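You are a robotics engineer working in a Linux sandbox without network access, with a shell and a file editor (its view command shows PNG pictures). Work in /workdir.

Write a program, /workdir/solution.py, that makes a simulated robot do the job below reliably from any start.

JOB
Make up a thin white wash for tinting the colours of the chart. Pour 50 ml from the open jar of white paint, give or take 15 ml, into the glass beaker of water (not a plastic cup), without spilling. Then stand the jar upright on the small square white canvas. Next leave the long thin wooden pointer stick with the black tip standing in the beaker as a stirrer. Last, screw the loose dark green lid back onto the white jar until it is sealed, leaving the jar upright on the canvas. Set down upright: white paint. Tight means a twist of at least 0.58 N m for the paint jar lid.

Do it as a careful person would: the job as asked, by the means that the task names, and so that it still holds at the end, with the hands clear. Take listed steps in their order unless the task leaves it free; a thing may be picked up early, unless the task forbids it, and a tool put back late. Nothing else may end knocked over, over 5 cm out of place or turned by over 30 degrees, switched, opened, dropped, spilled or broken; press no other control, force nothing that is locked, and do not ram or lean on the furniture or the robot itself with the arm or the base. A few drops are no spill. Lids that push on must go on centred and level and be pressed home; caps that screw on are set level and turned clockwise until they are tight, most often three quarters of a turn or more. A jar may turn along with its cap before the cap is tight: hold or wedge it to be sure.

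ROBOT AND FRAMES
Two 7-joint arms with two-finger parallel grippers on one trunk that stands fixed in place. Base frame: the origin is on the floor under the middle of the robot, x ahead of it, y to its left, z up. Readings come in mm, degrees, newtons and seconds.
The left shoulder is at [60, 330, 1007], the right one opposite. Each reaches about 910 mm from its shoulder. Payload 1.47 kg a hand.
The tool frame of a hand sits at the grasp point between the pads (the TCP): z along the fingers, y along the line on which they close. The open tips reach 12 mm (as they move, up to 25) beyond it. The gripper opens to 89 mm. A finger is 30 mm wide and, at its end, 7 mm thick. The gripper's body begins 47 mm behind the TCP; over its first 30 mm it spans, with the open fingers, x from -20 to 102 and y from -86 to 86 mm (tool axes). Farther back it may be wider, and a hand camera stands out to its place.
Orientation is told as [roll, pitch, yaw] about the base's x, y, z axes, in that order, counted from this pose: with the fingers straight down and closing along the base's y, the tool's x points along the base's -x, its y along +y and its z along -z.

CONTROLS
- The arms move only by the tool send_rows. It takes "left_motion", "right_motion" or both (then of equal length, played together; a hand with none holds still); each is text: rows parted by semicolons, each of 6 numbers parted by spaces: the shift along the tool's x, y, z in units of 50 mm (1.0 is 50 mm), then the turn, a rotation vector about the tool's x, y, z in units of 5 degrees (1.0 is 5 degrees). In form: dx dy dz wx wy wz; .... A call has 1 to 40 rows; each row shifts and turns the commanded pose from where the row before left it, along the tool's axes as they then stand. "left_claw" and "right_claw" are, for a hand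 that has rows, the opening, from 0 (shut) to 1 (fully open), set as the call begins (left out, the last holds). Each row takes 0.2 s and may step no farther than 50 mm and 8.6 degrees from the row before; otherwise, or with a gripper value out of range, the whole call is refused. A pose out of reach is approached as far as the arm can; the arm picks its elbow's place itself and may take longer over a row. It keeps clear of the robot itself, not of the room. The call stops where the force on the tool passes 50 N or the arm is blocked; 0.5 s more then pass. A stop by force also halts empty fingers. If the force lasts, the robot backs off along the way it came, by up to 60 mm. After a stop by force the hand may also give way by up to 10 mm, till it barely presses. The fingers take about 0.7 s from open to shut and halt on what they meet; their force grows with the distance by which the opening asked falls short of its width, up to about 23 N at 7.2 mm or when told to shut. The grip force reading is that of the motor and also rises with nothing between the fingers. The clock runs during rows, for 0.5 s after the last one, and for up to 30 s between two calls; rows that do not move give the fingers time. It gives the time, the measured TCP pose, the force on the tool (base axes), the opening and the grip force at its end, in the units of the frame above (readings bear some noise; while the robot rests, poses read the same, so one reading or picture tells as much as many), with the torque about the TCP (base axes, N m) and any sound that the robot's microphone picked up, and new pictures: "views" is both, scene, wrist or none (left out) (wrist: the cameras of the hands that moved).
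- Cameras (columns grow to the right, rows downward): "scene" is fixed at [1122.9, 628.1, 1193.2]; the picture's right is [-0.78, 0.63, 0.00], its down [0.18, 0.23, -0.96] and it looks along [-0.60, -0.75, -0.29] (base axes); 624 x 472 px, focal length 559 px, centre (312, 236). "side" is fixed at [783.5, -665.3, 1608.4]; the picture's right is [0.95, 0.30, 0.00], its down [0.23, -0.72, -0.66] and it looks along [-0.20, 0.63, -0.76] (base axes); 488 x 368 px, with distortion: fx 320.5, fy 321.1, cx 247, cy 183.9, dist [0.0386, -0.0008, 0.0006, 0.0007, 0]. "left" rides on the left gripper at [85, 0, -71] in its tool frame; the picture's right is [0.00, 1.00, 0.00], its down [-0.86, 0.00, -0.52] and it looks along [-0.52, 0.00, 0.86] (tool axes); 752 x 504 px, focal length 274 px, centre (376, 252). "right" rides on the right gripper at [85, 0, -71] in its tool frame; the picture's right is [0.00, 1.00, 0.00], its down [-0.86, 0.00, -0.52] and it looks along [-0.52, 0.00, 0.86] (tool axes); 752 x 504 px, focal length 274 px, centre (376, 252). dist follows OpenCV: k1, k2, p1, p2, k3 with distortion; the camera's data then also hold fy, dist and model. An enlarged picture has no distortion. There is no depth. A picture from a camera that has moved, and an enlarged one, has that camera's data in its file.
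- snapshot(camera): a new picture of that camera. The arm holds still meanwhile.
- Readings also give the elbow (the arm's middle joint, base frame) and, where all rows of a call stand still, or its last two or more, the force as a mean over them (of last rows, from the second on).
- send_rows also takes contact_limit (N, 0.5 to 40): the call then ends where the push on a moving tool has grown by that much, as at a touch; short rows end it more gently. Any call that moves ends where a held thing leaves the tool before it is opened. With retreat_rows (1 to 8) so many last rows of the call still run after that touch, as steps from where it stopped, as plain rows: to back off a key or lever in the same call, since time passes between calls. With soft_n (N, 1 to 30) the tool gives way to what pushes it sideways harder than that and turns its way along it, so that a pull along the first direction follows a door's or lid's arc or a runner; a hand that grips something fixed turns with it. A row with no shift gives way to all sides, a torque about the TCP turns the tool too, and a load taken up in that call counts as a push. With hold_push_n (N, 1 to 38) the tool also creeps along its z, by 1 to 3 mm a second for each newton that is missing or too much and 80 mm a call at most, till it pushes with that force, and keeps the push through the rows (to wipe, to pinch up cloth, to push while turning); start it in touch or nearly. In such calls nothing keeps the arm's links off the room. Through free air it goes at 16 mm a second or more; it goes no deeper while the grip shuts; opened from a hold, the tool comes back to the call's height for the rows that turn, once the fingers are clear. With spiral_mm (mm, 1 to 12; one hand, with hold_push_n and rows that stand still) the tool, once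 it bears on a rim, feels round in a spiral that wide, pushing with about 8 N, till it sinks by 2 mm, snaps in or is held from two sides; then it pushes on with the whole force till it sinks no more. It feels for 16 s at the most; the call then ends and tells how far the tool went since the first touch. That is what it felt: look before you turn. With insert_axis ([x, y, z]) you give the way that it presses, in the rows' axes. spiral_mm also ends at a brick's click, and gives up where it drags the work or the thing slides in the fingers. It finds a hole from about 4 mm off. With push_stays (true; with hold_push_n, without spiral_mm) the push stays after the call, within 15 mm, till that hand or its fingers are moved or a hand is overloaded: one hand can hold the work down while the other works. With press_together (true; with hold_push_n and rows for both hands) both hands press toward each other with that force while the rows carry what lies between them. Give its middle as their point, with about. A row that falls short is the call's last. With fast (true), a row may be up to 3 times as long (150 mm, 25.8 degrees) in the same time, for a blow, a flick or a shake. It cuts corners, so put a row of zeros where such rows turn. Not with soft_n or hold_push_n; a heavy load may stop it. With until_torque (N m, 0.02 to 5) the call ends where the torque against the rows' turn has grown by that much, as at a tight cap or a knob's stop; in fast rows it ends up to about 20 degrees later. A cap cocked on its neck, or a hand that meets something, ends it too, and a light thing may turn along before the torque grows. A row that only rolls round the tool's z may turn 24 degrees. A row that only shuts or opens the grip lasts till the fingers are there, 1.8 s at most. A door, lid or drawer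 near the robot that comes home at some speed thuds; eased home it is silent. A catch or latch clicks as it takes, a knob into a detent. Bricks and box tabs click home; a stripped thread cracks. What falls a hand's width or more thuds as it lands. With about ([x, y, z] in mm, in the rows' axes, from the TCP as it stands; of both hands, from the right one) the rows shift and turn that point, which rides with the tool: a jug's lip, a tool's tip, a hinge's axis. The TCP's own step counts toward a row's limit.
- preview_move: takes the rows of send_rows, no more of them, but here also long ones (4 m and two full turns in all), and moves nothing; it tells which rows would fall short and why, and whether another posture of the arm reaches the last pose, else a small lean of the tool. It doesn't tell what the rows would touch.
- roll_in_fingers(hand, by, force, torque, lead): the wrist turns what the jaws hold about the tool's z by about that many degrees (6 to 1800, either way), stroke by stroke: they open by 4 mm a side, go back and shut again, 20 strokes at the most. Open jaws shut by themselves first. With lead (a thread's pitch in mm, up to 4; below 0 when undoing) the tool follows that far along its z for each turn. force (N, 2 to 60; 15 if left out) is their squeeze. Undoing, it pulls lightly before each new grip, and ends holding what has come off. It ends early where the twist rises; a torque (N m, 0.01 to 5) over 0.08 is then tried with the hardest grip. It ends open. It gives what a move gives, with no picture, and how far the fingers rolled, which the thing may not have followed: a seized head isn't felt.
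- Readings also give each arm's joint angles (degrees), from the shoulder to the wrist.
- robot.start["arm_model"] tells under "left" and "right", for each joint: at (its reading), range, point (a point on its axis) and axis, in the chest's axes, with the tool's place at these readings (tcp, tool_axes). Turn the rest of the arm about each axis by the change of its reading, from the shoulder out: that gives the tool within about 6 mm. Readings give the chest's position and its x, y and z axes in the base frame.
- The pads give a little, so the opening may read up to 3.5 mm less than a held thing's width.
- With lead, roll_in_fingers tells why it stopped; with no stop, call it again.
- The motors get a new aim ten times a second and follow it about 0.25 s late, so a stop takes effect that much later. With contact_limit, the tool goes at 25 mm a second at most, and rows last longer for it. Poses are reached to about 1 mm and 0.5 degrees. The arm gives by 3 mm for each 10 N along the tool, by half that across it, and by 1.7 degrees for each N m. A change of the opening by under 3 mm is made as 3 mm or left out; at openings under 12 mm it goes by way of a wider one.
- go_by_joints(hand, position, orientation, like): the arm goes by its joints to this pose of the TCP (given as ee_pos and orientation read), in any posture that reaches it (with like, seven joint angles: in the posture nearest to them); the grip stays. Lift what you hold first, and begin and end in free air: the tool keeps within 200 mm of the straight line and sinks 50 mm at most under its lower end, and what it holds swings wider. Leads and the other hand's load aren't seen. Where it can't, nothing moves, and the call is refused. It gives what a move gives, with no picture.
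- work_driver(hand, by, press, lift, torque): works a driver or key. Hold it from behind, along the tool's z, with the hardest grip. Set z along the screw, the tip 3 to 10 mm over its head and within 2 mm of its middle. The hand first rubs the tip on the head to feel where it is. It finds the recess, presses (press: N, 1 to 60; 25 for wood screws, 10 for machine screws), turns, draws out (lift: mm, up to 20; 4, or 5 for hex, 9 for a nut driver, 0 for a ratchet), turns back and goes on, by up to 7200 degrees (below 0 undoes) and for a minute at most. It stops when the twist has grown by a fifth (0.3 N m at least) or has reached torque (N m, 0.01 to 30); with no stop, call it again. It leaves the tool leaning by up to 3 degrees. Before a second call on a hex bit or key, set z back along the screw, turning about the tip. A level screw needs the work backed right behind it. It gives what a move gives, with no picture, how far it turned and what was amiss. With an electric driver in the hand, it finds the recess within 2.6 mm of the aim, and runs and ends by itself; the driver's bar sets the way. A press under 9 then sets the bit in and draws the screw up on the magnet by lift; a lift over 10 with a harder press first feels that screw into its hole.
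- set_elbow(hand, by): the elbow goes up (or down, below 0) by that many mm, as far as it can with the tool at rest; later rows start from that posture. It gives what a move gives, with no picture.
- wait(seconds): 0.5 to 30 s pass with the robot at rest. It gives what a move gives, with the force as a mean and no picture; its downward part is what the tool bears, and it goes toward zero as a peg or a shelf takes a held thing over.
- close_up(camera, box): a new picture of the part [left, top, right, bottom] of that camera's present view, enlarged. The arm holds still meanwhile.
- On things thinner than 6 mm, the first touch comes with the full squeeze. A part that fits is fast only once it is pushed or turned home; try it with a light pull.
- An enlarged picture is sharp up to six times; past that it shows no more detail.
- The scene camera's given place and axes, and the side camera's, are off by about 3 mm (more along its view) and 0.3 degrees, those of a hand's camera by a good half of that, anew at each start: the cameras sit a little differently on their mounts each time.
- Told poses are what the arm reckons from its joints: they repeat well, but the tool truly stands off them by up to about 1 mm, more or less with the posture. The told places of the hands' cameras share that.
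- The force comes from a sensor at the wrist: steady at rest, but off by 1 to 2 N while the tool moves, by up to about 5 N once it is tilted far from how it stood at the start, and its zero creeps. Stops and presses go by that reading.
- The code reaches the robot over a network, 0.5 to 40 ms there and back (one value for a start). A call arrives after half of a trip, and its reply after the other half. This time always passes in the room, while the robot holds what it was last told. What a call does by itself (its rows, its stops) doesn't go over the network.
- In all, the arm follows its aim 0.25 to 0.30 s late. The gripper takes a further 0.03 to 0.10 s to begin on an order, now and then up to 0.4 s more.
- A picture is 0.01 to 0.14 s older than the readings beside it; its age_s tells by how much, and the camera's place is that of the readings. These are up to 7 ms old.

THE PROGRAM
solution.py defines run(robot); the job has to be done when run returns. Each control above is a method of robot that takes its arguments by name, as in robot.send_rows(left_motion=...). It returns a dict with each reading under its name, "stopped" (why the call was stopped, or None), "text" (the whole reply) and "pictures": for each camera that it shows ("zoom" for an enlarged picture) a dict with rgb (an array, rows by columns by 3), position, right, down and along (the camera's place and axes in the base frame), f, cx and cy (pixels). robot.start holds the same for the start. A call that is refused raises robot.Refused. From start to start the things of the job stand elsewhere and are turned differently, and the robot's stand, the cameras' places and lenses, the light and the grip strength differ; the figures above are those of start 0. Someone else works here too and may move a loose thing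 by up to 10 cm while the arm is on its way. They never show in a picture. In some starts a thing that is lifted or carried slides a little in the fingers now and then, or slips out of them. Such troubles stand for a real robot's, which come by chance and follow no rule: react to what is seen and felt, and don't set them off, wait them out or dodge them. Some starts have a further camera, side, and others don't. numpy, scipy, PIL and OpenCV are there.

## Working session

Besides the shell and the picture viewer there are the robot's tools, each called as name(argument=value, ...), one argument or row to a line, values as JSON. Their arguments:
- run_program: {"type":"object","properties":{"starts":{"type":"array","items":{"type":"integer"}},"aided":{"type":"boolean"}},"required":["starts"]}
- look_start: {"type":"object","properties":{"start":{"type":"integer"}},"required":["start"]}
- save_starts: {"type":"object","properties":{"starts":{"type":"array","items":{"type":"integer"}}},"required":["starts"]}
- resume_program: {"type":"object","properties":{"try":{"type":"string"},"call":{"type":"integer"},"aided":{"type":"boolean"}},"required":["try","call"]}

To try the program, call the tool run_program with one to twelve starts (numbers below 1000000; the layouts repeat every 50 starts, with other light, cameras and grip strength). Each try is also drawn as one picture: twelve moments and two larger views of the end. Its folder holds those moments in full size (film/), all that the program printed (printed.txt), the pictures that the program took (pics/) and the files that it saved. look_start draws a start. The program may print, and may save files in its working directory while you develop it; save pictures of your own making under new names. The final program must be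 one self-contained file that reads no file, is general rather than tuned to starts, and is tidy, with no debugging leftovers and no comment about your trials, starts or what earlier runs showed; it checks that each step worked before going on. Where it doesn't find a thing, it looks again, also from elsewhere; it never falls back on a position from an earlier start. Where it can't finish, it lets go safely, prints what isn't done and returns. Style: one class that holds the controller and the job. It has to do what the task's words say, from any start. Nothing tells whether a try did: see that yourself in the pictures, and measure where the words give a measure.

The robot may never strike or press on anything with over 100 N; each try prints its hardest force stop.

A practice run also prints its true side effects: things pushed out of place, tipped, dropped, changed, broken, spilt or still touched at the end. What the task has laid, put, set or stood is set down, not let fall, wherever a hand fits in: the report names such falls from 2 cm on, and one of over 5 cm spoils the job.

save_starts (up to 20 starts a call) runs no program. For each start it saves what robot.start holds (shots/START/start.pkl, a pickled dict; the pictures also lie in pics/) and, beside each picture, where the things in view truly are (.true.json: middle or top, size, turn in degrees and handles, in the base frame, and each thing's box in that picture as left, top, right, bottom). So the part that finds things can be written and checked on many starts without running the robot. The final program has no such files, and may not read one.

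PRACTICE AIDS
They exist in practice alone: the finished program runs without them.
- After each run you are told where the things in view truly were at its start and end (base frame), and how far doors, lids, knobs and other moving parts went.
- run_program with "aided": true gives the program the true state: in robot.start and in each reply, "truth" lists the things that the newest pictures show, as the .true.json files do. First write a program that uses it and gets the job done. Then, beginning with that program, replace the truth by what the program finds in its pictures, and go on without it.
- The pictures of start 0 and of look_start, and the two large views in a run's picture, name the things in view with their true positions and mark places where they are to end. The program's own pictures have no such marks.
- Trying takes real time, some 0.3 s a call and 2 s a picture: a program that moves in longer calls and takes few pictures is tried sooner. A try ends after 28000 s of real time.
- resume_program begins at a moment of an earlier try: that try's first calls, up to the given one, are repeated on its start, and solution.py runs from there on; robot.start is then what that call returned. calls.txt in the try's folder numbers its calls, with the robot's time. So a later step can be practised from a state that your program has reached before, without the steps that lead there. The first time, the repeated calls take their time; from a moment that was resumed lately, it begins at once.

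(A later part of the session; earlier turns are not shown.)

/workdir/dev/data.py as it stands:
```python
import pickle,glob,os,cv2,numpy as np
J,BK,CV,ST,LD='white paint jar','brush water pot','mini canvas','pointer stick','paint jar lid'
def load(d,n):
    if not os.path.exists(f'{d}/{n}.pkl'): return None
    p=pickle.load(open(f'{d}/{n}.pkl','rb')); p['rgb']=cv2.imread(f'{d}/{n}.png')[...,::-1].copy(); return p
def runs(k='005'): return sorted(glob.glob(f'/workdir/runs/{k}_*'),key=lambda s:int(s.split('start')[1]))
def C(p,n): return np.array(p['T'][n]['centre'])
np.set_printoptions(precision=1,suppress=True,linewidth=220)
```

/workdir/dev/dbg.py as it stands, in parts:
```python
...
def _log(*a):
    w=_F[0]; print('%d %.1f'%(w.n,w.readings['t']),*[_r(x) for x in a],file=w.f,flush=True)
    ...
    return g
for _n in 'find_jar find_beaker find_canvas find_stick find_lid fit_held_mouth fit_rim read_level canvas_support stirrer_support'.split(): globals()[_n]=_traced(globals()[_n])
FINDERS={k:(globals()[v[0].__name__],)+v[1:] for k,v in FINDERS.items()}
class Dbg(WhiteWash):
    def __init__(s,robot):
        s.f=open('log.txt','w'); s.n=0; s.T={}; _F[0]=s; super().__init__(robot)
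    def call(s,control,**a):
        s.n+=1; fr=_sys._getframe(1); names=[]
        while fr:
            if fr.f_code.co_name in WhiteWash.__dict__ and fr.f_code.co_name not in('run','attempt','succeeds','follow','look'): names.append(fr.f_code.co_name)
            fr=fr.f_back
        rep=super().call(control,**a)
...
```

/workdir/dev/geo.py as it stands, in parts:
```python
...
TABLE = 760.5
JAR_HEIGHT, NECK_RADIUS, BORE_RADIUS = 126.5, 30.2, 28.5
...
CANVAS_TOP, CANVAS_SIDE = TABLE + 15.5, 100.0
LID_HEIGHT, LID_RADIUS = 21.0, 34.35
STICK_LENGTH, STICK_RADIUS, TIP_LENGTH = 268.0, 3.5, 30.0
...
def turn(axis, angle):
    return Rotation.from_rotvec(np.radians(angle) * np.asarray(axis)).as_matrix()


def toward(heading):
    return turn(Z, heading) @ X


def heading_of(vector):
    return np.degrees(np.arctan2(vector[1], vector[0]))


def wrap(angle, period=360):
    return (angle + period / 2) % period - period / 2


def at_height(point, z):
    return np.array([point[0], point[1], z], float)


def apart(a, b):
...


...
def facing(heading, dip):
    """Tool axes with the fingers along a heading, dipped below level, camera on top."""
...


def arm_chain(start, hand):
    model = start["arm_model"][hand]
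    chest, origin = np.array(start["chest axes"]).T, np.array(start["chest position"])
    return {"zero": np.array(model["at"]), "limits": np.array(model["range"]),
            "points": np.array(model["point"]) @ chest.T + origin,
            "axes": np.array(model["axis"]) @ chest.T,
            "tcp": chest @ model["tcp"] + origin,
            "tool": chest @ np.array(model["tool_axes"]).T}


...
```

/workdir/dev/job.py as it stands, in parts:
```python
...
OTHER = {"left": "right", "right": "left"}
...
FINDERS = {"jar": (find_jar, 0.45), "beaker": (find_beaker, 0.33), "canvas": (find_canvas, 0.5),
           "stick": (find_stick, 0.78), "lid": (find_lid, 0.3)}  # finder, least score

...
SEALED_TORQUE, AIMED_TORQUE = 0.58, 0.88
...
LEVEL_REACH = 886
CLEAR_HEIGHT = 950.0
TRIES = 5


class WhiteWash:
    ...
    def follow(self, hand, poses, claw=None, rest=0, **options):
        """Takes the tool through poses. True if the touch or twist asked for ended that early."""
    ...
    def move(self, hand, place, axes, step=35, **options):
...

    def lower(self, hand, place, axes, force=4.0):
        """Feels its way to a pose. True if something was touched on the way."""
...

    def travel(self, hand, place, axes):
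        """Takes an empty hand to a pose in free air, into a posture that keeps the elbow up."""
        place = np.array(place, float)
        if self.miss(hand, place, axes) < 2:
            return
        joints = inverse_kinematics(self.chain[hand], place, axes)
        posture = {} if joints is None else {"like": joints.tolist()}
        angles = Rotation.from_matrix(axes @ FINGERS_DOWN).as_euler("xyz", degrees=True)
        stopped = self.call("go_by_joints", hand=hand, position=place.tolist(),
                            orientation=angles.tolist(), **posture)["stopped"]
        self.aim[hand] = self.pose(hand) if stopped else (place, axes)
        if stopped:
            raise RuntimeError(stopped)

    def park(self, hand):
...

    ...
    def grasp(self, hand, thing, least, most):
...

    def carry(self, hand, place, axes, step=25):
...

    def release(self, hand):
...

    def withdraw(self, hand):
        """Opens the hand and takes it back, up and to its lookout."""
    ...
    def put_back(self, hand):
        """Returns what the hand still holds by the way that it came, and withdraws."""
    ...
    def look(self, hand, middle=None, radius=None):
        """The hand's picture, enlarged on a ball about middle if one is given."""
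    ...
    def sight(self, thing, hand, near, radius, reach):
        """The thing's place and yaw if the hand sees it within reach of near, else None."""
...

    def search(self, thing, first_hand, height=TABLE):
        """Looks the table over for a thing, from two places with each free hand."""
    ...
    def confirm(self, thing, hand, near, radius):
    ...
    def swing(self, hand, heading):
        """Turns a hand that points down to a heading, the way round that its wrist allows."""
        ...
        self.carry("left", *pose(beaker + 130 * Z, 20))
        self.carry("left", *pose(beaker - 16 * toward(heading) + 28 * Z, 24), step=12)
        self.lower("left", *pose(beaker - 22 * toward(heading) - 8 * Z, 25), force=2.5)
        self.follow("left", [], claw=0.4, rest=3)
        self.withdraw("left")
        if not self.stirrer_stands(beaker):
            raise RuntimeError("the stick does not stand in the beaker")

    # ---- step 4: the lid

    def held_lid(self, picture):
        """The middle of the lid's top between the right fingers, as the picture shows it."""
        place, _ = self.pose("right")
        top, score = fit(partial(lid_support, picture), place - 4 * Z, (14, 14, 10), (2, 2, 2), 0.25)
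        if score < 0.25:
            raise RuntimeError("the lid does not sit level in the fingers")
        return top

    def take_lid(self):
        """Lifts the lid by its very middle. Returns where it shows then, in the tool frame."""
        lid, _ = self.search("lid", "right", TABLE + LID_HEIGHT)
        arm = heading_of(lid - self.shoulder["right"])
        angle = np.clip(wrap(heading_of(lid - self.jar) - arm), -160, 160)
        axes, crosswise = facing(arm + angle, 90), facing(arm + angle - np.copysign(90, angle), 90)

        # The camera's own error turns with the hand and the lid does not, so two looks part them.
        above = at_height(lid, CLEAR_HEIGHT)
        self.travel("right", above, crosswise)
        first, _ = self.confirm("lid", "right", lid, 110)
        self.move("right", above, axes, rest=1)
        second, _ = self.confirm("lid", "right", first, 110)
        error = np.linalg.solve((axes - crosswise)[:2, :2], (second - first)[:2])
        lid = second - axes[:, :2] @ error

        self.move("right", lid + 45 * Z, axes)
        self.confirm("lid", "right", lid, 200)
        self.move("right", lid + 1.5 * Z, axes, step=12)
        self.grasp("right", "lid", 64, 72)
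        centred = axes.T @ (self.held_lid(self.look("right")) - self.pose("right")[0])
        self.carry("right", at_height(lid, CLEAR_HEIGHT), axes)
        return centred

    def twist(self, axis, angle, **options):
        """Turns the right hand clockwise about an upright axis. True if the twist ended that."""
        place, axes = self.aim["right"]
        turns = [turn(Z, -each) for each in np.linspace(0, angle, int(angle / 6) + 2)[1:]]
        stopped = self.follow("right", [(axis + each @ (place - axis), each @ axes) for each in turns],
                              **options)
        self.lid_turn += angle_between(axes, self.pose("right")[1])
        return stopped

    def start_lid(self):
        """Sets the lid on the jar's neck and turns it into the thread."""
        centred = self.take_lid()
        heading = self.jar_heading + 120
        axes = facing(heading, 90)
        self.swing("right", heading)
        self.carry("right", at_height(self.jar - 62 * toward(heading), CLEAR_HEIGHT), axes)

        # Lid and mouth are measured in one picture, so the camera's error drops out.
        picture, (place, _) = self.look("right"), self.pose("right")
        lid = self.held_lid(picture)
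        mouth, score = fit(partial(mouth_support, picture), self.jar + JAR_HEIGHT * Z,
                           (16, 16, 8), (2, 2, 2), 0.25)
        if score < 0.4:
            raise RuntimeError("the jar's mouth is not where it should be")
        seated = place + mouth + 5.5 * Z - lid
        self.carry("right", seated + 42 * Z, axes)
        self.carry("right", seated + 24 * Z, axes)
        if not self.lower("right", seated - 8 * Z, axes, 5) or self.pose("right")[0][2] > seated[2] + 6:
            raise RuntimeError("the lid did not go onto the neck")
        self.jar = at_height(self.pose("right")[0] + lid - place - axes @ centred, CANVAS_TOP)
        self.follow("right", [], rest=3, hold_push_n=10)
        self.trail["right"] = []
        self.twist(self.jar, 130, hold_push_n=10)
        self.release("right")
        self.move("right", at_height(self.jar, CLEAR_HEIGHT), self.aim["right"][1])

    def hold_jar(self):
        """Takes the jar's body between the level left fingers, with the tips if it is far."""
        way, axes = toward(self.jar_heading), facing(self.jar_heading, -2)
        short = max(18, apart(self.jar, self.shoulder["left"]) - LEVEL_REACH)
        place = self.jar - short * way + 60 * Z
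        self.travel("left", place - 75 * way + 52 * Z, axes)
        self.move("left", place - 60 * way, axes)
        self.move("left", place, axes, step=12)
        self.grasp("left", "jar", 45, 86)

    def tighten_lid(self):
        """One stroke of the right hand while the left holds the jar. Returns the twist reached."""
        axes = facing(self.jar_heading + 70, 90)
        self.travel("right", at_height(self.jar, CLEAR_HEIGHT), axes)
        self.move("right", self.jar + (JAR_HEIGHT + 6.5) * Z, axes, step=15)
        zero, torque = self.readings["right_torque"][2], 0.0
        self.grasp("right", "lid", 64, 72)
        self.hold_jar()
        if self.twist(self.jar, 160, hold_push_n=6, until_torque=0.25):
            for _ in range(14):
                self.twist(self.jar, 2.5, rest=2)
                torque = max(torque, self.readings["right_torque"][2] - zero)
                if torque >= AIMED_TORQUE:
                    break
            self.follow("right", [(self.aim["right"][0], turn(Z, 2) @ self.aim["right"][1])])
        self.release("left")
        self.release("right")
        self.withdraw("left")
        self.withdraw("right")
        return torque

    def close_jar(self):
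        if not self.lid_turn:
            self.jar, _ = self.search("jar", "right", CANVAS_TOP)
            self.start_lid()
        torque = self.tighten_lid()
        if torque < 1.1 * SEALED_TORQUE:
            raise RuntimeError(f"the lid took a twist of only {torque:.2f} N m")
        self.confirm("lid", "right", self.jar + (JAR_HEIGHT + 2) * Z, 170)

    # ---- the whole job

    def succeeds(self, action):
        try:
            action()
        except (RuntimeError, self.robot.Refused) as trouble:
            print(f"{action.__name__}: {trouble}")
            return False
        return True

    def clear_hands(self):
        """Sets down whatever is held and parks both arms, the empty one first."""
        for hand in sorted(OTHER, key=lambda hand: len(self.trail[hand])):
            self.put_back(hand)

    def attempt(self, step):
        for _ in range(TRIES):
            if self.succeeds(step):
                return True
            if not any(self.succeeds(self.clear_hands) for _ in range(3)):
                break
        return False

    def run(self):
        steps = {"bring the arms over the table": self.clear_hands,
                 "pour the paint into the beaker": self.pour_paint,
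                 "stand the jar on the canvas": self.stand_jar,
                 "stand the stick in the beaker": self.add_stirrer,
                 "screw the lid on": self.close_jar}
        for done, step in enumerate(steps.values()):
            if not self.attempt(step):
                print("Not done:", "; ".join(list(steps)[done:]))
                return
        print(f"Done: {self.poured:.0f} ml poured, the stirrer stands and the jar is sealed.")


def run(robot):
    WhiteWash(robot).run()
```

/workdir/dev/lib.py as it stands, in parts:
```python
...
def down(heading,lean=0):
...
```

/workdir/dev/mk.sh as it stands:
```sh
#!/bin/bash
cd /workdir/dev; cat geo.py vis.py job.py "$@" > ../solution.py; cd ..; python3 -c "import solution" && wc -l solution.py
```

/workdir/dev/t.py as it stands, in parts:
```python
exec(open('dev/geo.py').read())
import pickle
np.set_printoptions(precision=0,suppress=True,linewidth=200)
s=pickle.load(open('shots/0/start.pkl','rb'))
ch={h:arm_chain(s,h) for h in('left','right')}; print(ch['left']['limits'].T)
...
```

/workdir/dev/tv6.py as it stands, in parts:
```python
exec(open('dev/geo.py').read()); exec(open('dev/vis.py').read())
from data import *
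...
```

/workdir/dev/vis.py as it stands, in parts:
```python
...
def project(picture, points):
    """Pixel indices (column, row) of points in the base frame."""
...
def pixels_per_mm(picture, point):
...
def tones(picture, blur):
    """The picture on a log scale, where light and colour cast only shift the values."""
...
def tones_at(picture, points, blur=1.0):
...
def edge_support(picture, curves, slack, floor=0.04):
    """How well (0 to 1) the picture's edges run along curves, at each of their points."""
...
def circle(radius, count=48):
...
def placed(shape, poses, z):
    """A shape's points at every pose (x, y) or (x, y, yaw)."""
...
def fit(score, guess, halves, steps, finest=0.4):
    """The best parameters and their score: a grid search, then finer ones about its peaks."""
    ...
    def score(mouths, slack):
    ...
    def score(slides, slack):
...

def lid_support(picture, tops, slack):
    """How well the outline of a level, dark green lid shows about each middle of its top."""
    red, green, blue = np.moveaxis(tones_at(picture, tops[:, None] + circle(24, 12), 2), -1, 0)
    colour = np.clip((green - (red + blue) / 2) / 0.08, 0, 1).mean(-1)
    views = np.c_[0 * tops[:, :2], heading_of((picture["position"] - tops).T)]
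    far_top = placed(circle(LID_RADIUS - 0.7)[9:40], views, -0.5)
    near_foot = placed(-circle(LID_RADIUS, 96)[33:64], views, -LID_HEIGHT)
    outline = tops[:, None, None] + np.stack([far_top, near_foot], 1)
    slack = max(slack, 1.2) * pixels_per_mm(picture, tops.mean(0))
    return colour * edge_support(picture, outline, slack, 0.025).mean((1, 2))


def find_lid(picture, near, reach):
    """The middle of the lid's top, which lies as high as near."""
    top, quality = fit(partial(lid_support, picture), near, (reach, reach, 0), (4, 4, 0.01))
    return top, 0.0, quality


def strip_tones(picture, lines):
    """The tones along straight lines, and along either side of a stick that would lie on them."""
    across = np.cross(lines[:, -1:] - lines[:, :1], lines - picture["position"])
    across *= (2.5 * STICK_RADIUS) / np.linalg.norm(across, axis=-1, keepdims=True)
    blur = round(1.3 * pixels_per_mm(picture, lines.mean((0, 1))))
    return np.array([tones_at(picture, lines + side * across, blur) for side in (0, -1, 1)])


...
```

View /workdir/v/a.png

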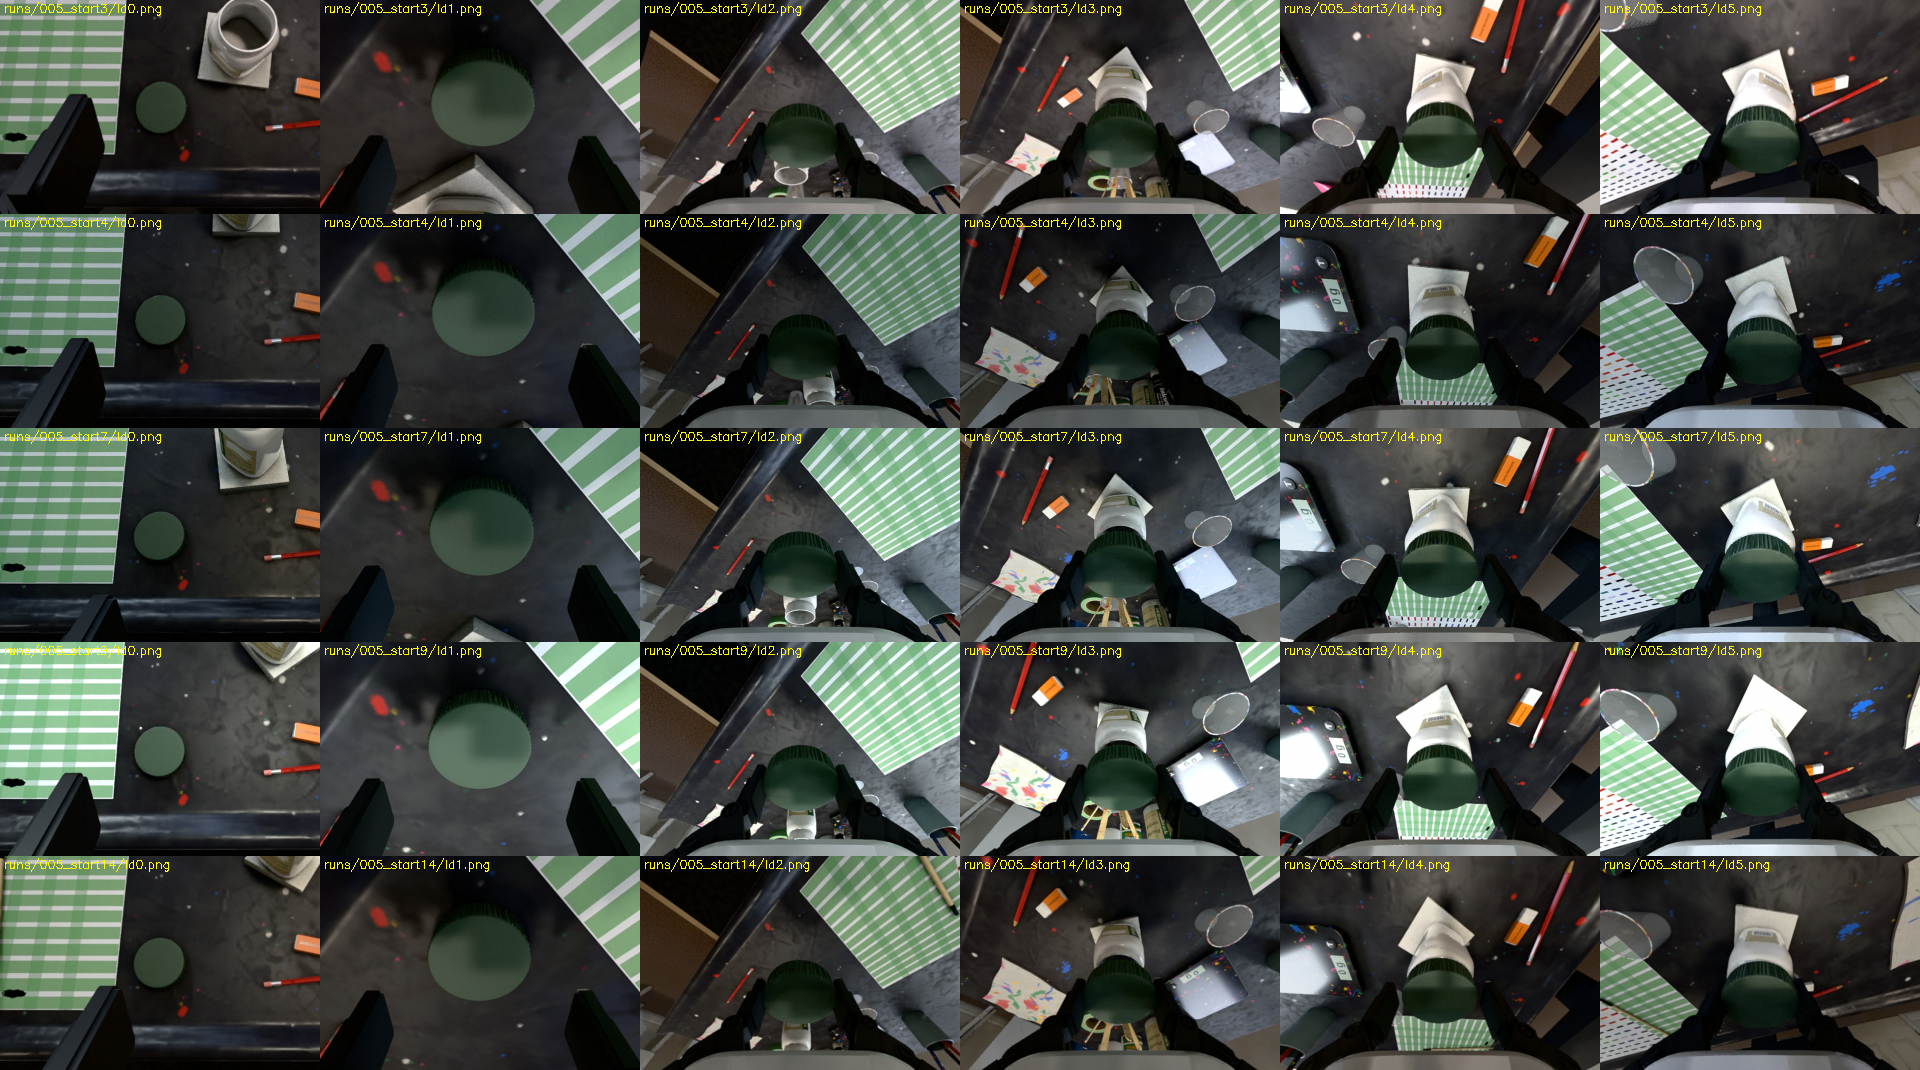

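```bash
cd /workdir && cat > dev/tv7.py <<'E'
import sys; sys.path[:0]=['dev','.']
from data import *; from solution import *; import solution as S, re
def lid2(picture, tops, slack):
    red, green, blue = np.moveaxis(tones_at(picture, tops[:, None] + circle(24, 12), 2), -1, 0)
    colour = np.clip((green - (red + blue) / 2) / 0.08, 0, 1).mean(-1)
    views = np.c_[0 * tops[:, :2], heading_of((picture["position"] - tops).T)]
    near_foot = placed(-circle(LID_RADIUS, 96)[33:64], views, -LID_HEIGHT)
    slack = max(slack, 1.2) * pixels_per_mm(picture, tops.mean(0))
    top = edge_support(picture, tops[:, None] + circle(LID_RADIUS - 0.7) - 0.5*Z, slack, 0.025).mean(-1)
    foot = edge_support(picture, tops[:, None] + near_foot, slack, 0.025).mean(-1)
    return colour * (0.7*top + 0.3*foot)
def show(tag,p,true,held):
    out=[]
    for f in (S.lid_support,lid2):
        g=true+[3,-2,0]
        t,s=fit(partial(f,p),g-4*Z,(12,12,10),(2,2,2),.25) if held else fit(partial(f,p),g,(24,24,0),(4,4,.01))
        out.append((np.r_[t-true,s]))
    return out
R={}
for d in runs('005')+runs('006'):
    for n in ('ld0','ld1','ld2','ld3','ld4','ld5'):
        p=load(d,n)
        if p is None or LD not in p['T']: continue
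        c=C(p,LD)
        if c[0]>850: continue
        true=c+[0,0,10.5]
        R.setdefault(d[14:17]+n,[]).append(show(n,p,true,true[2]>800 and n!='ld4'))
for d in runs('007'):
    L=open(d+'/log.txt').read(); t0={'0':(590,-150),'3':(490,-150),'5':(540,-150),'13':(540,-200)}[d.split('start')[1]]
    for i,n in enumerate(re.findall(r"find_lid \('#(\d+)",L)[:5]):
        R.setdefault('007_%d'%i,[]).append(show('',load(d,'im%03d'%int(n)),np.array([*t0,781.5]),False))
    n=re.findall(r"held_lid #(\d+)",L)
    for i,k in enumerate(n[:2]):
        p=load(d,'im%03d'%int(k)); R.setdefault('007_held%d'%i,[]).append(show('',p,p['pose'][0]-Z,True))
for k,v in R.items():
    v=np.array(v); e=np.linalg.norm(v[...,:3],axis=-1)
    print(k,len(v),'old err mean/max %.1f %.1f score min %.2f | new %.1f %.1f %.2f'%(e[:,0].mean(),e[:,0].max(),v[:,0,3].min(),e[:,1].mean(),e[:,1].max(),v[:,1,3].min()))
E
python3 dev/tv7.py
```

```text
005ld0 12 old err mean/max 3.1 8.4 score min 0.53 | new 2.3 4.0 0.61
005ld1 12 old err mean/max 2.2 3.4 score min 0.35 | new 2.1 3.9 0.41
005ld2 12 old err mean/max 2.8 4.9 score min 0.55 | new 2.8 4.9 0.45
005ld3 12 old err mean/max 2.8 5.2 score min 0.35 | new 2.8 5.2 0.35
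005ld4 12 old err mean/max 2.0 4.6 score min 0.47 | new 2.1 4.6 0.46
005ld5 12 old err mean/max 2.7 4.3 score min 0.60 | new 2.8 4.2 0.51
006ld0 5 old err mean/max 1.9 4.3 score min 0.61 | new 1.5 2.5 0.71
006ld1 5 old err mean/max 1.9 2.8 score min 0.46 | new 1.8 2.9 0.49
006ld2 5 old err mean/max 2.4 3.3 score min 0.30 | new 2.0 3.1 0.29
006ld3 5 old err mean/max 2.7 3.5 score min 0.42 | new 2.6 3.5 0.39
007_0 4 old err mean/max 7.0 11.2 score min 0.35 | new 2.1 4.1 0.40
007_1 4 old err mean/max 4.6 7.0 score min 0.34 | new 1.8 3.6 0.39
007_2 4 old err mean/max 1.2 2.5 score min 0.55 | new 1.3 2.5 0.59
007_3 4 old err mean/max 4.6 5.6 score min 0.45 | new 1.8 2.5 0.56
007_4 4 old err mean/max 1.8 2.9 score min 0.41 | new 1.9 2.6 0.50
007_held0 4 old err mean/max 22.9 26.4 score min 0.33 | new 4.8 6.6 0.36
007_held1 4 old err mean/max 3.7 5.1 score min 0.52 | new 3.6 5.0 0.47
```

```bash
cd /workdir && python3 - <<'E'
import re
s=open('dev/vis.py').read()
a=s.index('def lid_support'); b=s.index('def strip_tones')
s=s[:a]+'''def lid_support(picture, tops, slack):
    """How well a level, dark green lid shows about each middle of its top."""
    red, green, blue = np.moveaxis(tones_at(picture, tops[:, None] + circle(24, 12), 2), -1, 0)
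    colour = np.clip((green - (red + blue) / 2) / 0.08, 0, 1).mean(-1)
    views = np.c_[0 * tops[:, :2], heading_of((picture["position"] - tops).T)]
    edges = circle(LID_RADIUS - 0.7) - 0.5 * Z, placed(-circle(LID_RADIUS)[17:32], views, -LID_HEIGHT)
    slack = max(slack, 1.2) * pixels_per_mm(picture, tops.mean(0))
    top, foot = (edge_support(picture, tops[:, None] + edge, slack, 0.025).mean(-1) for edge in edges)
    return colour * (0.7 * top + 0.3 * foot)


def find_lid(picture, near, reach):
    """The middle of the lid's top, which lies as high as near."""
    top, quality = fit(partial(lid_support, picture), near, (reach, reach, 0), (4, 4, 0.01))
    return at_height(top, near[2]), 0.0, quality


'''+s[b:]
open('dev/vis.py','w').write(s)
E
bash dev/mk.sh; cat > dev/tv8.py <<'E'
import sys; sys.path[:0]=['dev','.']
from data import *; from solution import *; import re
F=[]
for d in runs('005')+runs('006'):
    for n,area in (('ovL',(700,240)),('ovLz',(700,240)),('end',(640,-190)),('ovR',(640,-190))):
        p=load(d,n)
        if p is None: continue
        if n=='ovR':
            c=project(p,C(p,LD)) if LD in p['T'] else None
            if c is None or C(p,LD)[0]>850: continue
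            cv2.rectangle(p['rgb'],tuple((c-45).astype(int)),tuple((c+45).astype(int)),(40,40,45),-1)
        for z in (781.5,907):
            t,_,s=find_lid(p,np.array([*area,z]),360 if n!='ovLz' else 200); F.append((round(s,2),d[-11:],n,t.round()))
for f in sorted(F,key=lambda f:-f[0])[:8]: print(f)
np.set_printoptions(precision=2)
for d in runs('007'):
    L=open(d+'/log.txt').read()
    ms=re.findall(r"find_lid \('#(\d+)', (\[.*?\])",L)
    for n,g in ms[2:5]+ms[7:10]:
        p=load(d,'im%03d'%int(n)); t,_,s=find_lid(p,np.array(eval(g)),24); k=pixels_per_mm(p,t)
        print(d[-7:],n,'%.2f'%s,np.array([edge_support(p,(t+circle(r))[None],.8*k,.04).mean() for r in (28,29,30,31,32)]),np.array([tones_at(p,(t+circle(r))[None]).mean() for r in (10,20,27,29,31,32,33)]))
E
python3 dev/tv8.py
```

```text
1004 solution.py
(0.76, '005_start14', 'ovL', array([ 542., -101.,  782.]))
(0.67, '/005_start8', 'ovL', array([ 492., -101.,  782.]))
(0.65, '005_start14', 'end', array([ 706., -277.,  907.]))
(0.65, '/006_start9', 'end', array([ 711., -318.,  907.]))
(0.64, '/005_start7', 'ovL', array([590., -99., 782.]))
(0.63, '/005_start0', 'end', array([ 693., -315.,  907.]))
(0.63, '/005_start3', 'end', array([ 573., -257.,  907.]))
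(0.63, '/005_start8', 'end', array([ 816., -550.,  782.]))
_start0 176 0.64 [0.   0.   0.01 0.01 0.03] [1.05 1.08 1.11 1.11 1.12 1.12 1.09]
_start0 178 0.58 [0.01 0.01 0.01 0.01 0.03] [1.24 1.24 1.24 1.23 1.22 1.21 1.17]
_start0 180 0.55 [0.01 0.02 0.02 0.02 0.14] [0.91 1.05 1.1  1.09 1.08 1.07 0.99]
_start0 195 0.59 [0.05 0.06 0.06 0.31 0.48] [0.58 0.42 0.33 0.36 0.43 0.6  0.8 ]
_start0 197 0.53 [0.09 0.05 0.05 0.36 0.79] [0.67 0.49 0.36 0.38 0.41 0.72 0.98]
_start0 199 0.64 [0.02 0.03 0.16 0.49 0.74] [0.67 0.43 0.4  0.39 0.49 0.76 0.99]
_start3 128 0.65 [0.   0.   0.   0.   0.03] [1.01 1.04 1.07 1.07 1.08 1.08 1.06]
_start3 130 0.61 [0.   0.   0.   0.   0.05] [1.21 1.21 1.21 1.2  1.19 1.18 1.14]
_start3 132 0.56 [0.02 0.01 0.01 0.02 0.16] [1.18 1.26 1.26 1.26 1.25 1.25 1.19]
_start5 126 0.62 [0.   0.   0.   0.   0.02] [1.32 1.3  1.29 1.29 1.29 1.29 1.27]
_start5 128 0.56 [0.   0.   0.   0.01 0.04] [1.2  1.2  1.2  1.19 1.19 1.18 1.15]
_start5 130 0.56 [0.   0.   0.   0.01 0.08] [1.44 1.38 1.38 1.37 1.37 1.37 1.34]
start13 147 0.58 [0.   0.   0.01 0.   0.01] [1.24 1.22 1.22 1.22 1.22 1.23 1.22]
start13 149 0.56 [0.   0.   0.01 0.   0.02] [1.21 1.21 1.21 1.2  1.19 1.19 1.17]
start13 151 0.50 [0.   0.   0.01 0.01 0.05] [1.06 1.08 1.07 1.07 1.07 1.07 1.05]
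```

```bash
cd /workdir && cat > dev/tv8.py <<'E'
import sys; sys.path[:0]=['dev','.']
from data import *; from solution import *; import re
F=[];G=[]
for d in runs('005')+runs('006'):
    for n,area in (('ovL',(700,240)),('ovLz',(700,240)),('end',(640,-190)),('ovR',(640,-190)),('ovRz',(640,-190))):
        p=load(d,n)
        if p is None: continue
        for z in (781.5,907):
          for k in range(2):
            t,_,s=find_lid(p,np.array([*area,z]),360 if 'z' not in n else 200)
            tn=tones_at(p,(t+circle(24))[None]).mean((0,1)); ring=tones_at(p,(t+circle(32))[None]).mean((0,1)); w=np.percentile(tones(p,1).min(-1),95)
            j=C(p,J) if J in p['T'] else np.zeros(3)
            if apart(t,j+[-130,-100,0])<15 and z<800 or apart(t,j)<15 and n=='end' and z>800:
                G.append((s,*tn,w)); c=project(p,t); r=50*pixels_per_mm(p,t)
                p={k:v for k,v in p.items() if not isinstance(k,tuple)}; p['rgb']=p['rgb'].copy()
                cv2.rectangle(p['rgb'],tuple((c-r).astype(int)),tuple((c+r).astype(int)),(40,40,45),-1)
            else:
                c=project(p,t).astype(int); F.append((round(s,2),d[-11:],n,t.round(),tn,ring,round(w,1),np.pad(p['rgb'],((60,60),(60,60),(0,0)))[c[1]:c[1]+120,c[0]:c[0]+120])); break
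F.sort(key=lambda f:-f[0])
for f in F[:12]: print(*f[:-1])
G=np.array(G); print(len(G),G.min(0),G.max(0))
cv2.imwrite('v/a.png',np.hstack([cv2.resize(f[-1],(160,160))[...,::-1] for f in F[:10]]))
E
python3 dev/tv8.py
```

```text
0.63 /005_start8 end [ 816. -550.  782.] [1.  0.8 0.2] [1.2 1.  0.5] 2.1
0.62 005_start14 end [ 864. -547.  782.] [0.8 0.7 0.2] [1.  0.9 0.5] 2.0
0.6 /005_start7 end [ 913. -548.  782.] [0.9 0.7 0.2] [1.  0.8 0.3] 2.0
0.54 006_start14 end [ 865. -551.  782.] [1.1 1.  0.5] [1.5 1.4 1.1] 2.2
0.49 /005_start7 ovR [ 778. -448.  907.] [1.5 1.4 1.1] [1.8 1.9 1.7] 2.2
0.48 /005_start3 ovR [ 706. -486.  907.] [1.7 1.6 1.3] [1.9 1.9 1.7] 2.3
0.48 /005_start8 ovR [ 707. -445.  907.] [1.4 1.3 0.9] [1.8 1.9 1.6] 2.1
0.48 /005_start9 ovR [ 741. -485.  907.] [1.8 1.8 1.6] [2.  2.1 1.9] 2.4
0.47 /006_start9 ovR [ 741. -485.  907.] [1.7 1.7 1.5] [1.9 2.1 1.8] 2.4
0.46 /006_start0 ovR [ 779. -484.  907.] [1.6 1.6 1.3] [1.8 1.9 1.7] 2.3
0.46 /006_start3 ovR [ 706. -486.  907.] [1.6 1.5 1.2] [1.8 1.9 1.7] 2.3
0.46 006_start14 ovR [ 738. -444.  907.] [1.6 1.5 1.2] [2.  2.1 1.8] 2.3
46 [0.4 0.8 1.  0.8 1.9] [0.9 1.6 1.7 1.6 2.4]
```

View /workdir/v/a.png

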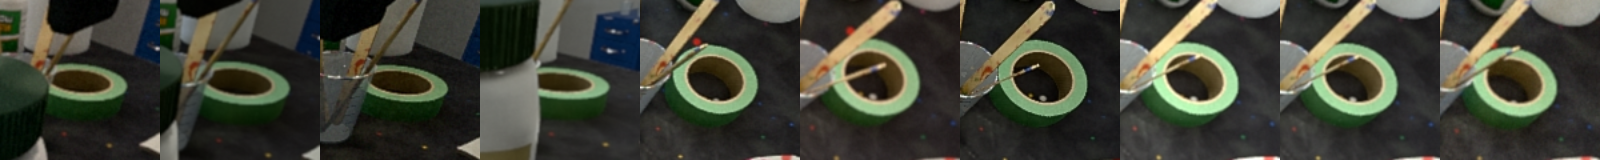

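```bash
cd /workdir && python3 - <<'E'
s=open('dev/vis.py').read()
s=s.replace('''    red, green, blue = np.moveaxis(tones_at(picture, tops[:, None] + circle(24, 12), 2), -1, 0)
    colour = np.clip((green - (red + blue) / 2) / 0.08, 0, 1).mean(-1)
''','''    disc = np.vstack([circle(24, 10), circle(12, 5)])
    red, green, blue = np.moveaxis(tones_at(picture, tops[:, None] + disc, 2), -1, 0)
    colour = np.clip(np.minimum(green - red, green - blue + 0.04) / 0.08, 0, 1).mean(-1)
''')
open('dev/vis.py','w').write(s)
E
bash dev/mk.sh; python3 dev/tv8.py; python3 dev/tv7.py | cut -d'|' -f1
```

```text
1005 solution.py
0.34 /005_start7 end [ 882. -308.  782.] [0.1 0.4 0.2] [0.1 0.4 0.2] 2.0
0.33 /005_start8 end [ 774. -360.  782.] [0.1 0.5 0.2] [0.2 0.5 0.2] 2.1
0.33 005_start17 end [ 892. -388.  782.] [0.2 0.6 0.3] [0.2 0.6 0.3] 2.1
0.33 /006_start9 end [ 809. -538.  782.] [0.7 1.2 0.7] [1.  1.4 1. ] 2.3
0.32 /005_start0 end [ 848. -416.  782.] [0.1 0.5 0.2] [0.1 0.5 0.2] 2.0
0.32 /005_start3 end [706. -58. 782.] [1.8 2.  1.8] [1.9 2.1 1.8] 2.1
0.32 005_start17 ovL [ 586. -122.  782.] [0.6 0.7 0.6] [0.7 0.8 0.7] 2.2
0.31 /005_start3 ovR [965. -81. 782.] [0.8 1.  0.9] [0.8 0.9 0.9] 2.3
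0.31 /005_start4 end [ 859. -358.  782.] [0.2 0.4 0.1] [0.2 0.5 0.2] 2.1
0.31 /005_start7 ovL [652. 110. 782.] [1.6 1.9 1.6] [1.6 1.9 1.6] 2.2
0.31 005_start10 end [ 810. -536.  782.] [0.6 1.1 0.5] [0.9 1.2 0.8] 2.2
0.31 005_start14 end [ 878. -358.  782.] [0.2 0.5 0.1] [0.2 0.5 0.1] 2.0
46 [0.4 0.8 1.  0.8 1.9] [0.9 1.5 1.7 1.6 2.4]
005ld0 12 old err mean/max 2.3 4.0 score min 0.61 
005ld1 12 old err mean/max 2.1 3.9 score min 0.40 
005ld2 12 old err mean/max 2.8 4.9 score min 0.45 
005ld3 12 old err mean/max 2.9 5.4 score min 0.35 
005ld4 12 old err mean/max 2.1 4.6 score min 0.46 
005ld5 12 old err mean/max 2.7 4.2 score min 0.51 
006ld0 5 old err mean/max 1.4 2.5 score min 0.69 
006ld1 5 old err mean/max 1.8 2.7 score min 0.49 
006ld2 5 old err mean/max 1.9 3.1 score min 0.29 
006ld3 5 old err mean/max 2.7 3.6 score min 0.39 
007_0 4 old err mean/max 2.2 4.4 score min 0.37 
007_1 4 old err mean/max 1.9 3.8 score min 0.36 
007_2 4 old err mean/max 1.3 2.5 score min 0.58 
007_3 4 old err mean/max 1.8 2.5 score min 0.56 
007_4 4 old err mean/max 1.9 2.6 score min 0.50 
007_held0 4 old err mean/max 4.7 6.6 score min 0.35 
007_held1 4 old err mean/max 3.7 5.1 score min 0.46 
```

```bash
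cd /workdir && python3 - <<'E'
s=open('dev/vis.py').read()
s=s.replace('''def strip_tones(''','''def lid_is_overturned(picture, top):
    """True if the inner edge of the lid's wall shows, as it does when the hollow side is up."""
    edge = top + circle(LID_BORE_RADIUS)
    return edge_support(picture, edge[None], 0.8 * pixels_per_mm(picture, top)).mean() > 0.22


def strip_tones(''')
open('dev/vis.py','w').write(s)
s=open('dev/geo.py').read()
s=s.replace("LID_HEIGHT, LID_RADIUS = 21.0, 34.35","LID_HEIGHT, LID_RADIUS, LID_BORE_RADIUS = 21.0, 34.35, 31.5")
open('dev/geo.py','w').write(s)
s=open('dev/job.py').read()
s=s.replace('"lid": (find_lid, 0.3)}','"lid": (find_lid, 0.36)}')
s=s.replace('''CLEAR_HEIGHT = 950.0
''','''CLEAR_HEIGHT = 950.0
MEETING = np.array([560.0, 0, 1030])  # where one hand passes the lid to the other
CLOSED_HEIGHT = JAR_HEIGHT + 4
''')
a=s.index('    # ---- step 4: the lid'); b=s.index('    # ---- the whole job')
s=s[:a]+'''    # ---- step 4: the lid

    def lift_lid(self):
        """Lifts the lid by its very middle. Returns the hand, and whether the lid is upside down."""
        lid, _ = self.search("lid", "right", TABLE + LID_HEIGHT)
        hand = "right" if lid[1] < 50 else "left"
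        arm = heading_of(lid - self.shoulder[hand])
        heading = arm + np.clip(wrap(heading_of(lid - self.jar) - arm), -115, 115)
        crosswise, axes = facing(heading - 45, 90), facing(heading + 45, 90)
        self.travel(hand, at_height(lid, CLEAR_HEIGHT), crosswise)
        lid, _ = self.confirm("lid", hand, lid, 110)
        overturned = lid_is_overturned(self.look(hand, lid, 70), lid)
        self.move(hand, lid + 24 * Z, crosswise)
        if self.lower(hand, lid + 1.5 * Z, crosswise):
            raise RuntimeError("the fingers did not get down round the lid")

        # The fingers centre the lid only along the line on which they close, so they close twice.
        self.grasp(hand, "lid", 64, 72)
        self.release(hand)
        self.move(hand, lid + 1.5 * Z, axes)
        self.grasp(hand, "lid", 64, 72)
        self.carry(hand, at_height(lid, CLEAR_HEIGHT), axes, step=18)
        return hand, overturned

    def pass_lid(self, giver):
        """Hands the lid over, fingertips to fingertips, so that the other hand has its far side."""
        def pose(hand, gap, tilt):
            side = np.sign(self.shoulder[hand][1])
            return MEETING + side * gap * Y, turn(X, -side * tilt) @ facing(45, 90)

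        taker = OTHER[giver]
        self.carry(giver, *pose(giver, 12, 0))
        self.carry(giver, *pose(giver, 12, 90))
        self.travel(taker, *pose(taker, 190, 0))
        self.move(taker, *pose(taker, 90, 90))
        self.move(taker, *pose(taker, 12, 90), step=12)
        self.grasp(taker, "lid", 64, 72)
        self.release(giver)
        self.move(giver, *pose(giver, 90, 90))
        self.move(giver, *pose(giver, 190, 0))
        self.park(giver)
        self.move(taker, *pose(taker, 12, 0))

    def take_lid(self):
        """Gets the lid into the right hand, top up, laying it down anew if need be."""
        for _ in range(3):
            hand, overturned = self.lift_lid()
            if hand == "right" and not overturned:
                return
            self.swing(hand, 45)
            if overturned:
                self.pass_lid(hand)
                hand = OTHER[hand]
            self.trail[hand] = [(at_height(MEETING, height), facing(45, 90))
                                for height in (TABLE + LID_HEIGHT, TABLE + 45, CLEAR_HEIGHT)]
            self.put_back(hand)
        raise RuntimeError("the lid does not lie top up")

    def twist(self, angle, **options):
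        """Turns the right hand clockwise about its own axis. True if the twist ended that."""
        place, axes = self.aim["right"]
        angles = np.linspace(0, angle, int(abs(angle) / 6) + 2)[1:]
        stopped = self.follow("right", [(place, turn(Z, -each) @ axes) for each in angles], **options)
        self.lid_turn += wrap(heading_of(axes[:, 0]) - heading_of(self.pose("right")[1][:, 0]))
        return stopped

    def start_lid(self):
        """Sets the lid on the jar's neck and turns it into the thread."""
        self.take_lid()
        heading = self.jar_heading + 120
        axes = facing(heading, 90)
        self.swing("right", heading)
        self.carry("right", at_height(self.jar - 62 * toward(heading), CLEAR_HEIGHT), axes)

        # Lid and mouth are measured in one picture, so the camera's error drops out.
        picture, (place, _) = self.look("right"), self.pose("right")
        lid, lid_score = fit(partial(lid_support, picture), place - 5 * Z, (10, 6, 10), (2, 2, 2), 0.25)
        mouth, mouth_score = fit(partial(mouth_support, picture), self.jar + JAR_HEIGHT * Z,
                                 (16, 16, 8), (2, 2, 2), 0.25)
        if lid_score < 0.22 or mouth_score < 0.4:
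            raise RuntimeError("the lid or the jar's mouth is not where it should be")
        seated = place + mouth + 5.5 * Z - lid
        self.carry("right", seated + 42 * Z, axes)
        self.carry("right", seated + 24 * Z, axes)
        if not self.lower("right", seated - 8 * Z, axes, 5) or self.pose("right")[0][2] > seated[2] + 6:
            raise RuntimeError("the lid did not go onto the neck")
        self.jar, self.lid_turn = at_height(self.pose("right")[0], CANVAS_TOP), 0.0
        self.follow("right", [], rest=3, hold_push_n=10)
        self.trail["right"] = []
        self.twist(130, hold_push_n=10)
        self.release("right")
        self.move("right", at_height(self.jar, CLEAR_HEIGHT), self.aim["right"][1])

    def hold_jar(self):
        """Takes the jar's body between the level left fingers, with the tips if it is far."""
        way, axes = toward(self.jar_heading), facing(self.jar_heading, -2)
        short = max(18, apart(self.jar, self.shoulder["left"]) - LEVEL_REACH)
        place = self.jar - short * way + 60 * Z
        self.travel("left", place - 75 * way + 52 * Z, axes)
        self.move("left", place - 60 * way, axes)
        self.move("left", place, axes, step=12)
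        self.grasp("left", "jar", 45, 86)

    def tighten_lid(self):
        """One stroke of the right hand while the left holds the jar. Returns the twist reached."""
        axes = facing(self.jar_heading + 70, 90)
        self.travel("right", at_height(self.jar, CLEAR_HEIGHT), axes)
        lid, _ = self.confirm("lid", "right", self.jar + CLOSED_HEIGHT * Z, 200)
        if apart(lid, self.jar) > 6:
            self.jar = at_height(lid, CANVAS_TOP)
        grip = self.jar + (CLOSED_HEIGHT + 2.5) * Z
        self.move("right", grip + 22 * Z, axes)
        if self.lower("right", grip, axes):
            raise RuntimeError("the fingers did not get down round the lid")
        zero, torque = self.readings["right_torque"][2], 0.0
        self.grasp("right", "lid", 64, 72)
        self.hold_jar()
        if self.twist(160, hold_push_n=6, until_torque=0.25):
            for _ in range(14):
                self.twist(2.5, rest=2)
                torque = max(torque, self.readings["right_torque"][2] - zero)
                if torque >= AIMED_TORQUE:
                    break
            self.twist(-2)
        self.release("left")
        self.release("right")
        self.withdraw("left")
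        self.withdraw("right")
        return torque

    def close_jar(self):
        lid = self.sight("lid", "right", self.jar + CLOSED_HEIGHT * Z, 170, 60)
        if lid:
            self.jar = at_height(lid[0], CANVAS_TOP)
        else:
            self.jar, _ = self.search("jar", "right", CANVAS_TOP)
            self.start_lid()
        torque = self.tighten_lid()
        if torque < 1.1 * SEALED_TORQUE:
            raise RuntimeError(f"the lid took a twist of only {torque:.2f} N m")
        self.confirm("lid", "right", self.jar + CLOSED_HEIGHT * Z, 170)

'''+s[b:]
open('dev/job.py','w').write(s)

import pickle
d=pickle.load(open('shots/0/start.pkl','rb'))
s=open('dev/dbg.py').read()
a=s.index('    def held_lid'); b=s.index('    def succeeds')
s=s[:a]+s[b:]
s=s.replace("canvas_support stirrer_support'","canvas_support stirrer_support lid_is_overturned'")
s=s.replace('''class Dbg(''','''_fit=fit
def fit(score,*a,**k):
    r=_fit(score,*a,**k)
    if _sys._getframe(1).f_code.co_name=='start_lid': _log('  SEE fit',score.func.__name__,r[0]-a[0],r[1])
    return r
class Dbg(''')
a=s.index('def run(robot)')
s=s[:a]+'_MODEL='+repr({k:d[k] for k in('arm_model','chest axes','chest position')})+'''
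class _Proxy:
    def __init__(s,r):
        s._r=r; st=dict(r.start); st.update(_MODEL); st['pictures']={}
        for h in OTHER:
            rep=r.snapshot(camera=h); st['pictures'][h]=rep['pictures'][h]
            st.update({k:v for k,v in rep.items() if k.startswith(('left_','right_'))})
        s.start=st
    def __getattr__(s,n): return getattr(s._r,n)
def plan(w): w.run()
def run(robot):
    t=_tm.time(); w=Dbg(_Proxy(robot) if robot.start['t']>1 else robot)
    try: plan(w)
    except Exception: _log('EXC',_tb.format_exc()); print('EXC')
    _log('END real',_tm.time()-t,'turn',w.lid_turn)
'''
open('dev/dbg.py','w').write(s)
E
cat > dev/p1.py <<'E'
def plan(w):
    w.jar=np.array([697.8,-319.2,776.0]); w.jar_heading=-36.54
    w.succeeds(w.close_jar)
E
bash dev/mk.sh dbg.py p1.py; sed -n 186,192p runs/007_start0/calls.txt | cut -c1-150
```

```text
1118 solution.py
186 234.0 s send_rows
187 235.3 s send_rows
188 236.1 s send_rows
189 238.8 s go_by_joints
190 238.8 s close_up
191 239.3 s close_up
192 239.6 s close_up
```

resume_program(
  try="007_start0",
  call=189,
)

```text
start 0: the program ran to its end; ended at 406 s after 97 calls; force stops 0; side effects: none; picture: runs/008_start0/film.png
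truly, at the start (base frame, mm): white paint jar middle [720.0, -50.0, 824.0], turned -90.0 degrees; brush water pot middle [811.0, 234.0, 809.0], turned 114.0 degrees; mini canvas middle [720.0, -344.0, 768.0], turned 82.0 degrees; pointer stick middle [656.0, 94.0, 765.0], turned 8.0 degrees; masking tape strip middle [536.0, 25.0, 761.0], turned -90.0 degrees; masking tape strip middle [561.0, 25.0, 761.0], turned -90.0 degrees; paint jar lid middle [590.0, -150.0, 771.0], turned -90.0 degrees; masking tape strip middle [586.0, 25.0, 761.0], turned -90.0 degrees
truly, at the end (base frame, mm): white paint jar middle [696.0, -326.0, 839.0], turned -135.0 degrees; brush water pot middle [811.0, 234.0, 809.0], turned 114.0 degrees; mini canvas middle [698.0, -322.0, 768.0], turned 83.0 degrees; pointer stick middle [849.0, 219.0, 881.0], turned 164.0 degrees; paint jar lid middle [696.0, -326.0, 894.0], turned 60.0 degrees; pencil middle [570.0, -380.0, 764.0], turned -84.0 degrees; eraser middle [615.0, -370.0, 766.0], turned -102.0 degrees; taped chart of green mixes middle [634.0, 191.0, 761.0], turned -90.0 degrees; masking tape strip middle [537.0, 24.0, 761.0], turned -90.0 degrees; masking tape strip middle [561.0, 25.0, 761.0], turned -90.0 degrees; masking tape strip middle [587.0, 25.0, 761.0], turned -90.0 degrees; masking tape strip middle [612.0, 25.0, 761.0], turned -90.0 degrees; masking tape strip middle [637.0, 25.0, 761.0], turned -90.0 degrees; long tape strip middle [704.0, 80.0, 762.0], turned -90.0 degrees; masking tape strip middle [662.0, 25.0, 761.0], turned -90.0 degrees; masking tape strip middle [688.0, 25.0, 761.0], turned -90.0 degrees
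truly, parts that move: ochre tube lid turns from 0 (shut) to 150 (open) degrees: -0 at the start, -0 to -0 on the way, -0 at the end; lemon tube lid turns from 0 (shut) to 150 (open) degrees: -0 at the start, -0 to -0 on the way, -0 at the end; magenta tube lid turns from 0 (shut) to 150 (open) degrees: 0 at the start, 0 to 0 on the way, 0 at the end; paint scale tare button slides from 0 (shut) to 2 (open) mm: -0 at the start, -0 to -0 on the way, -0 at the end
```

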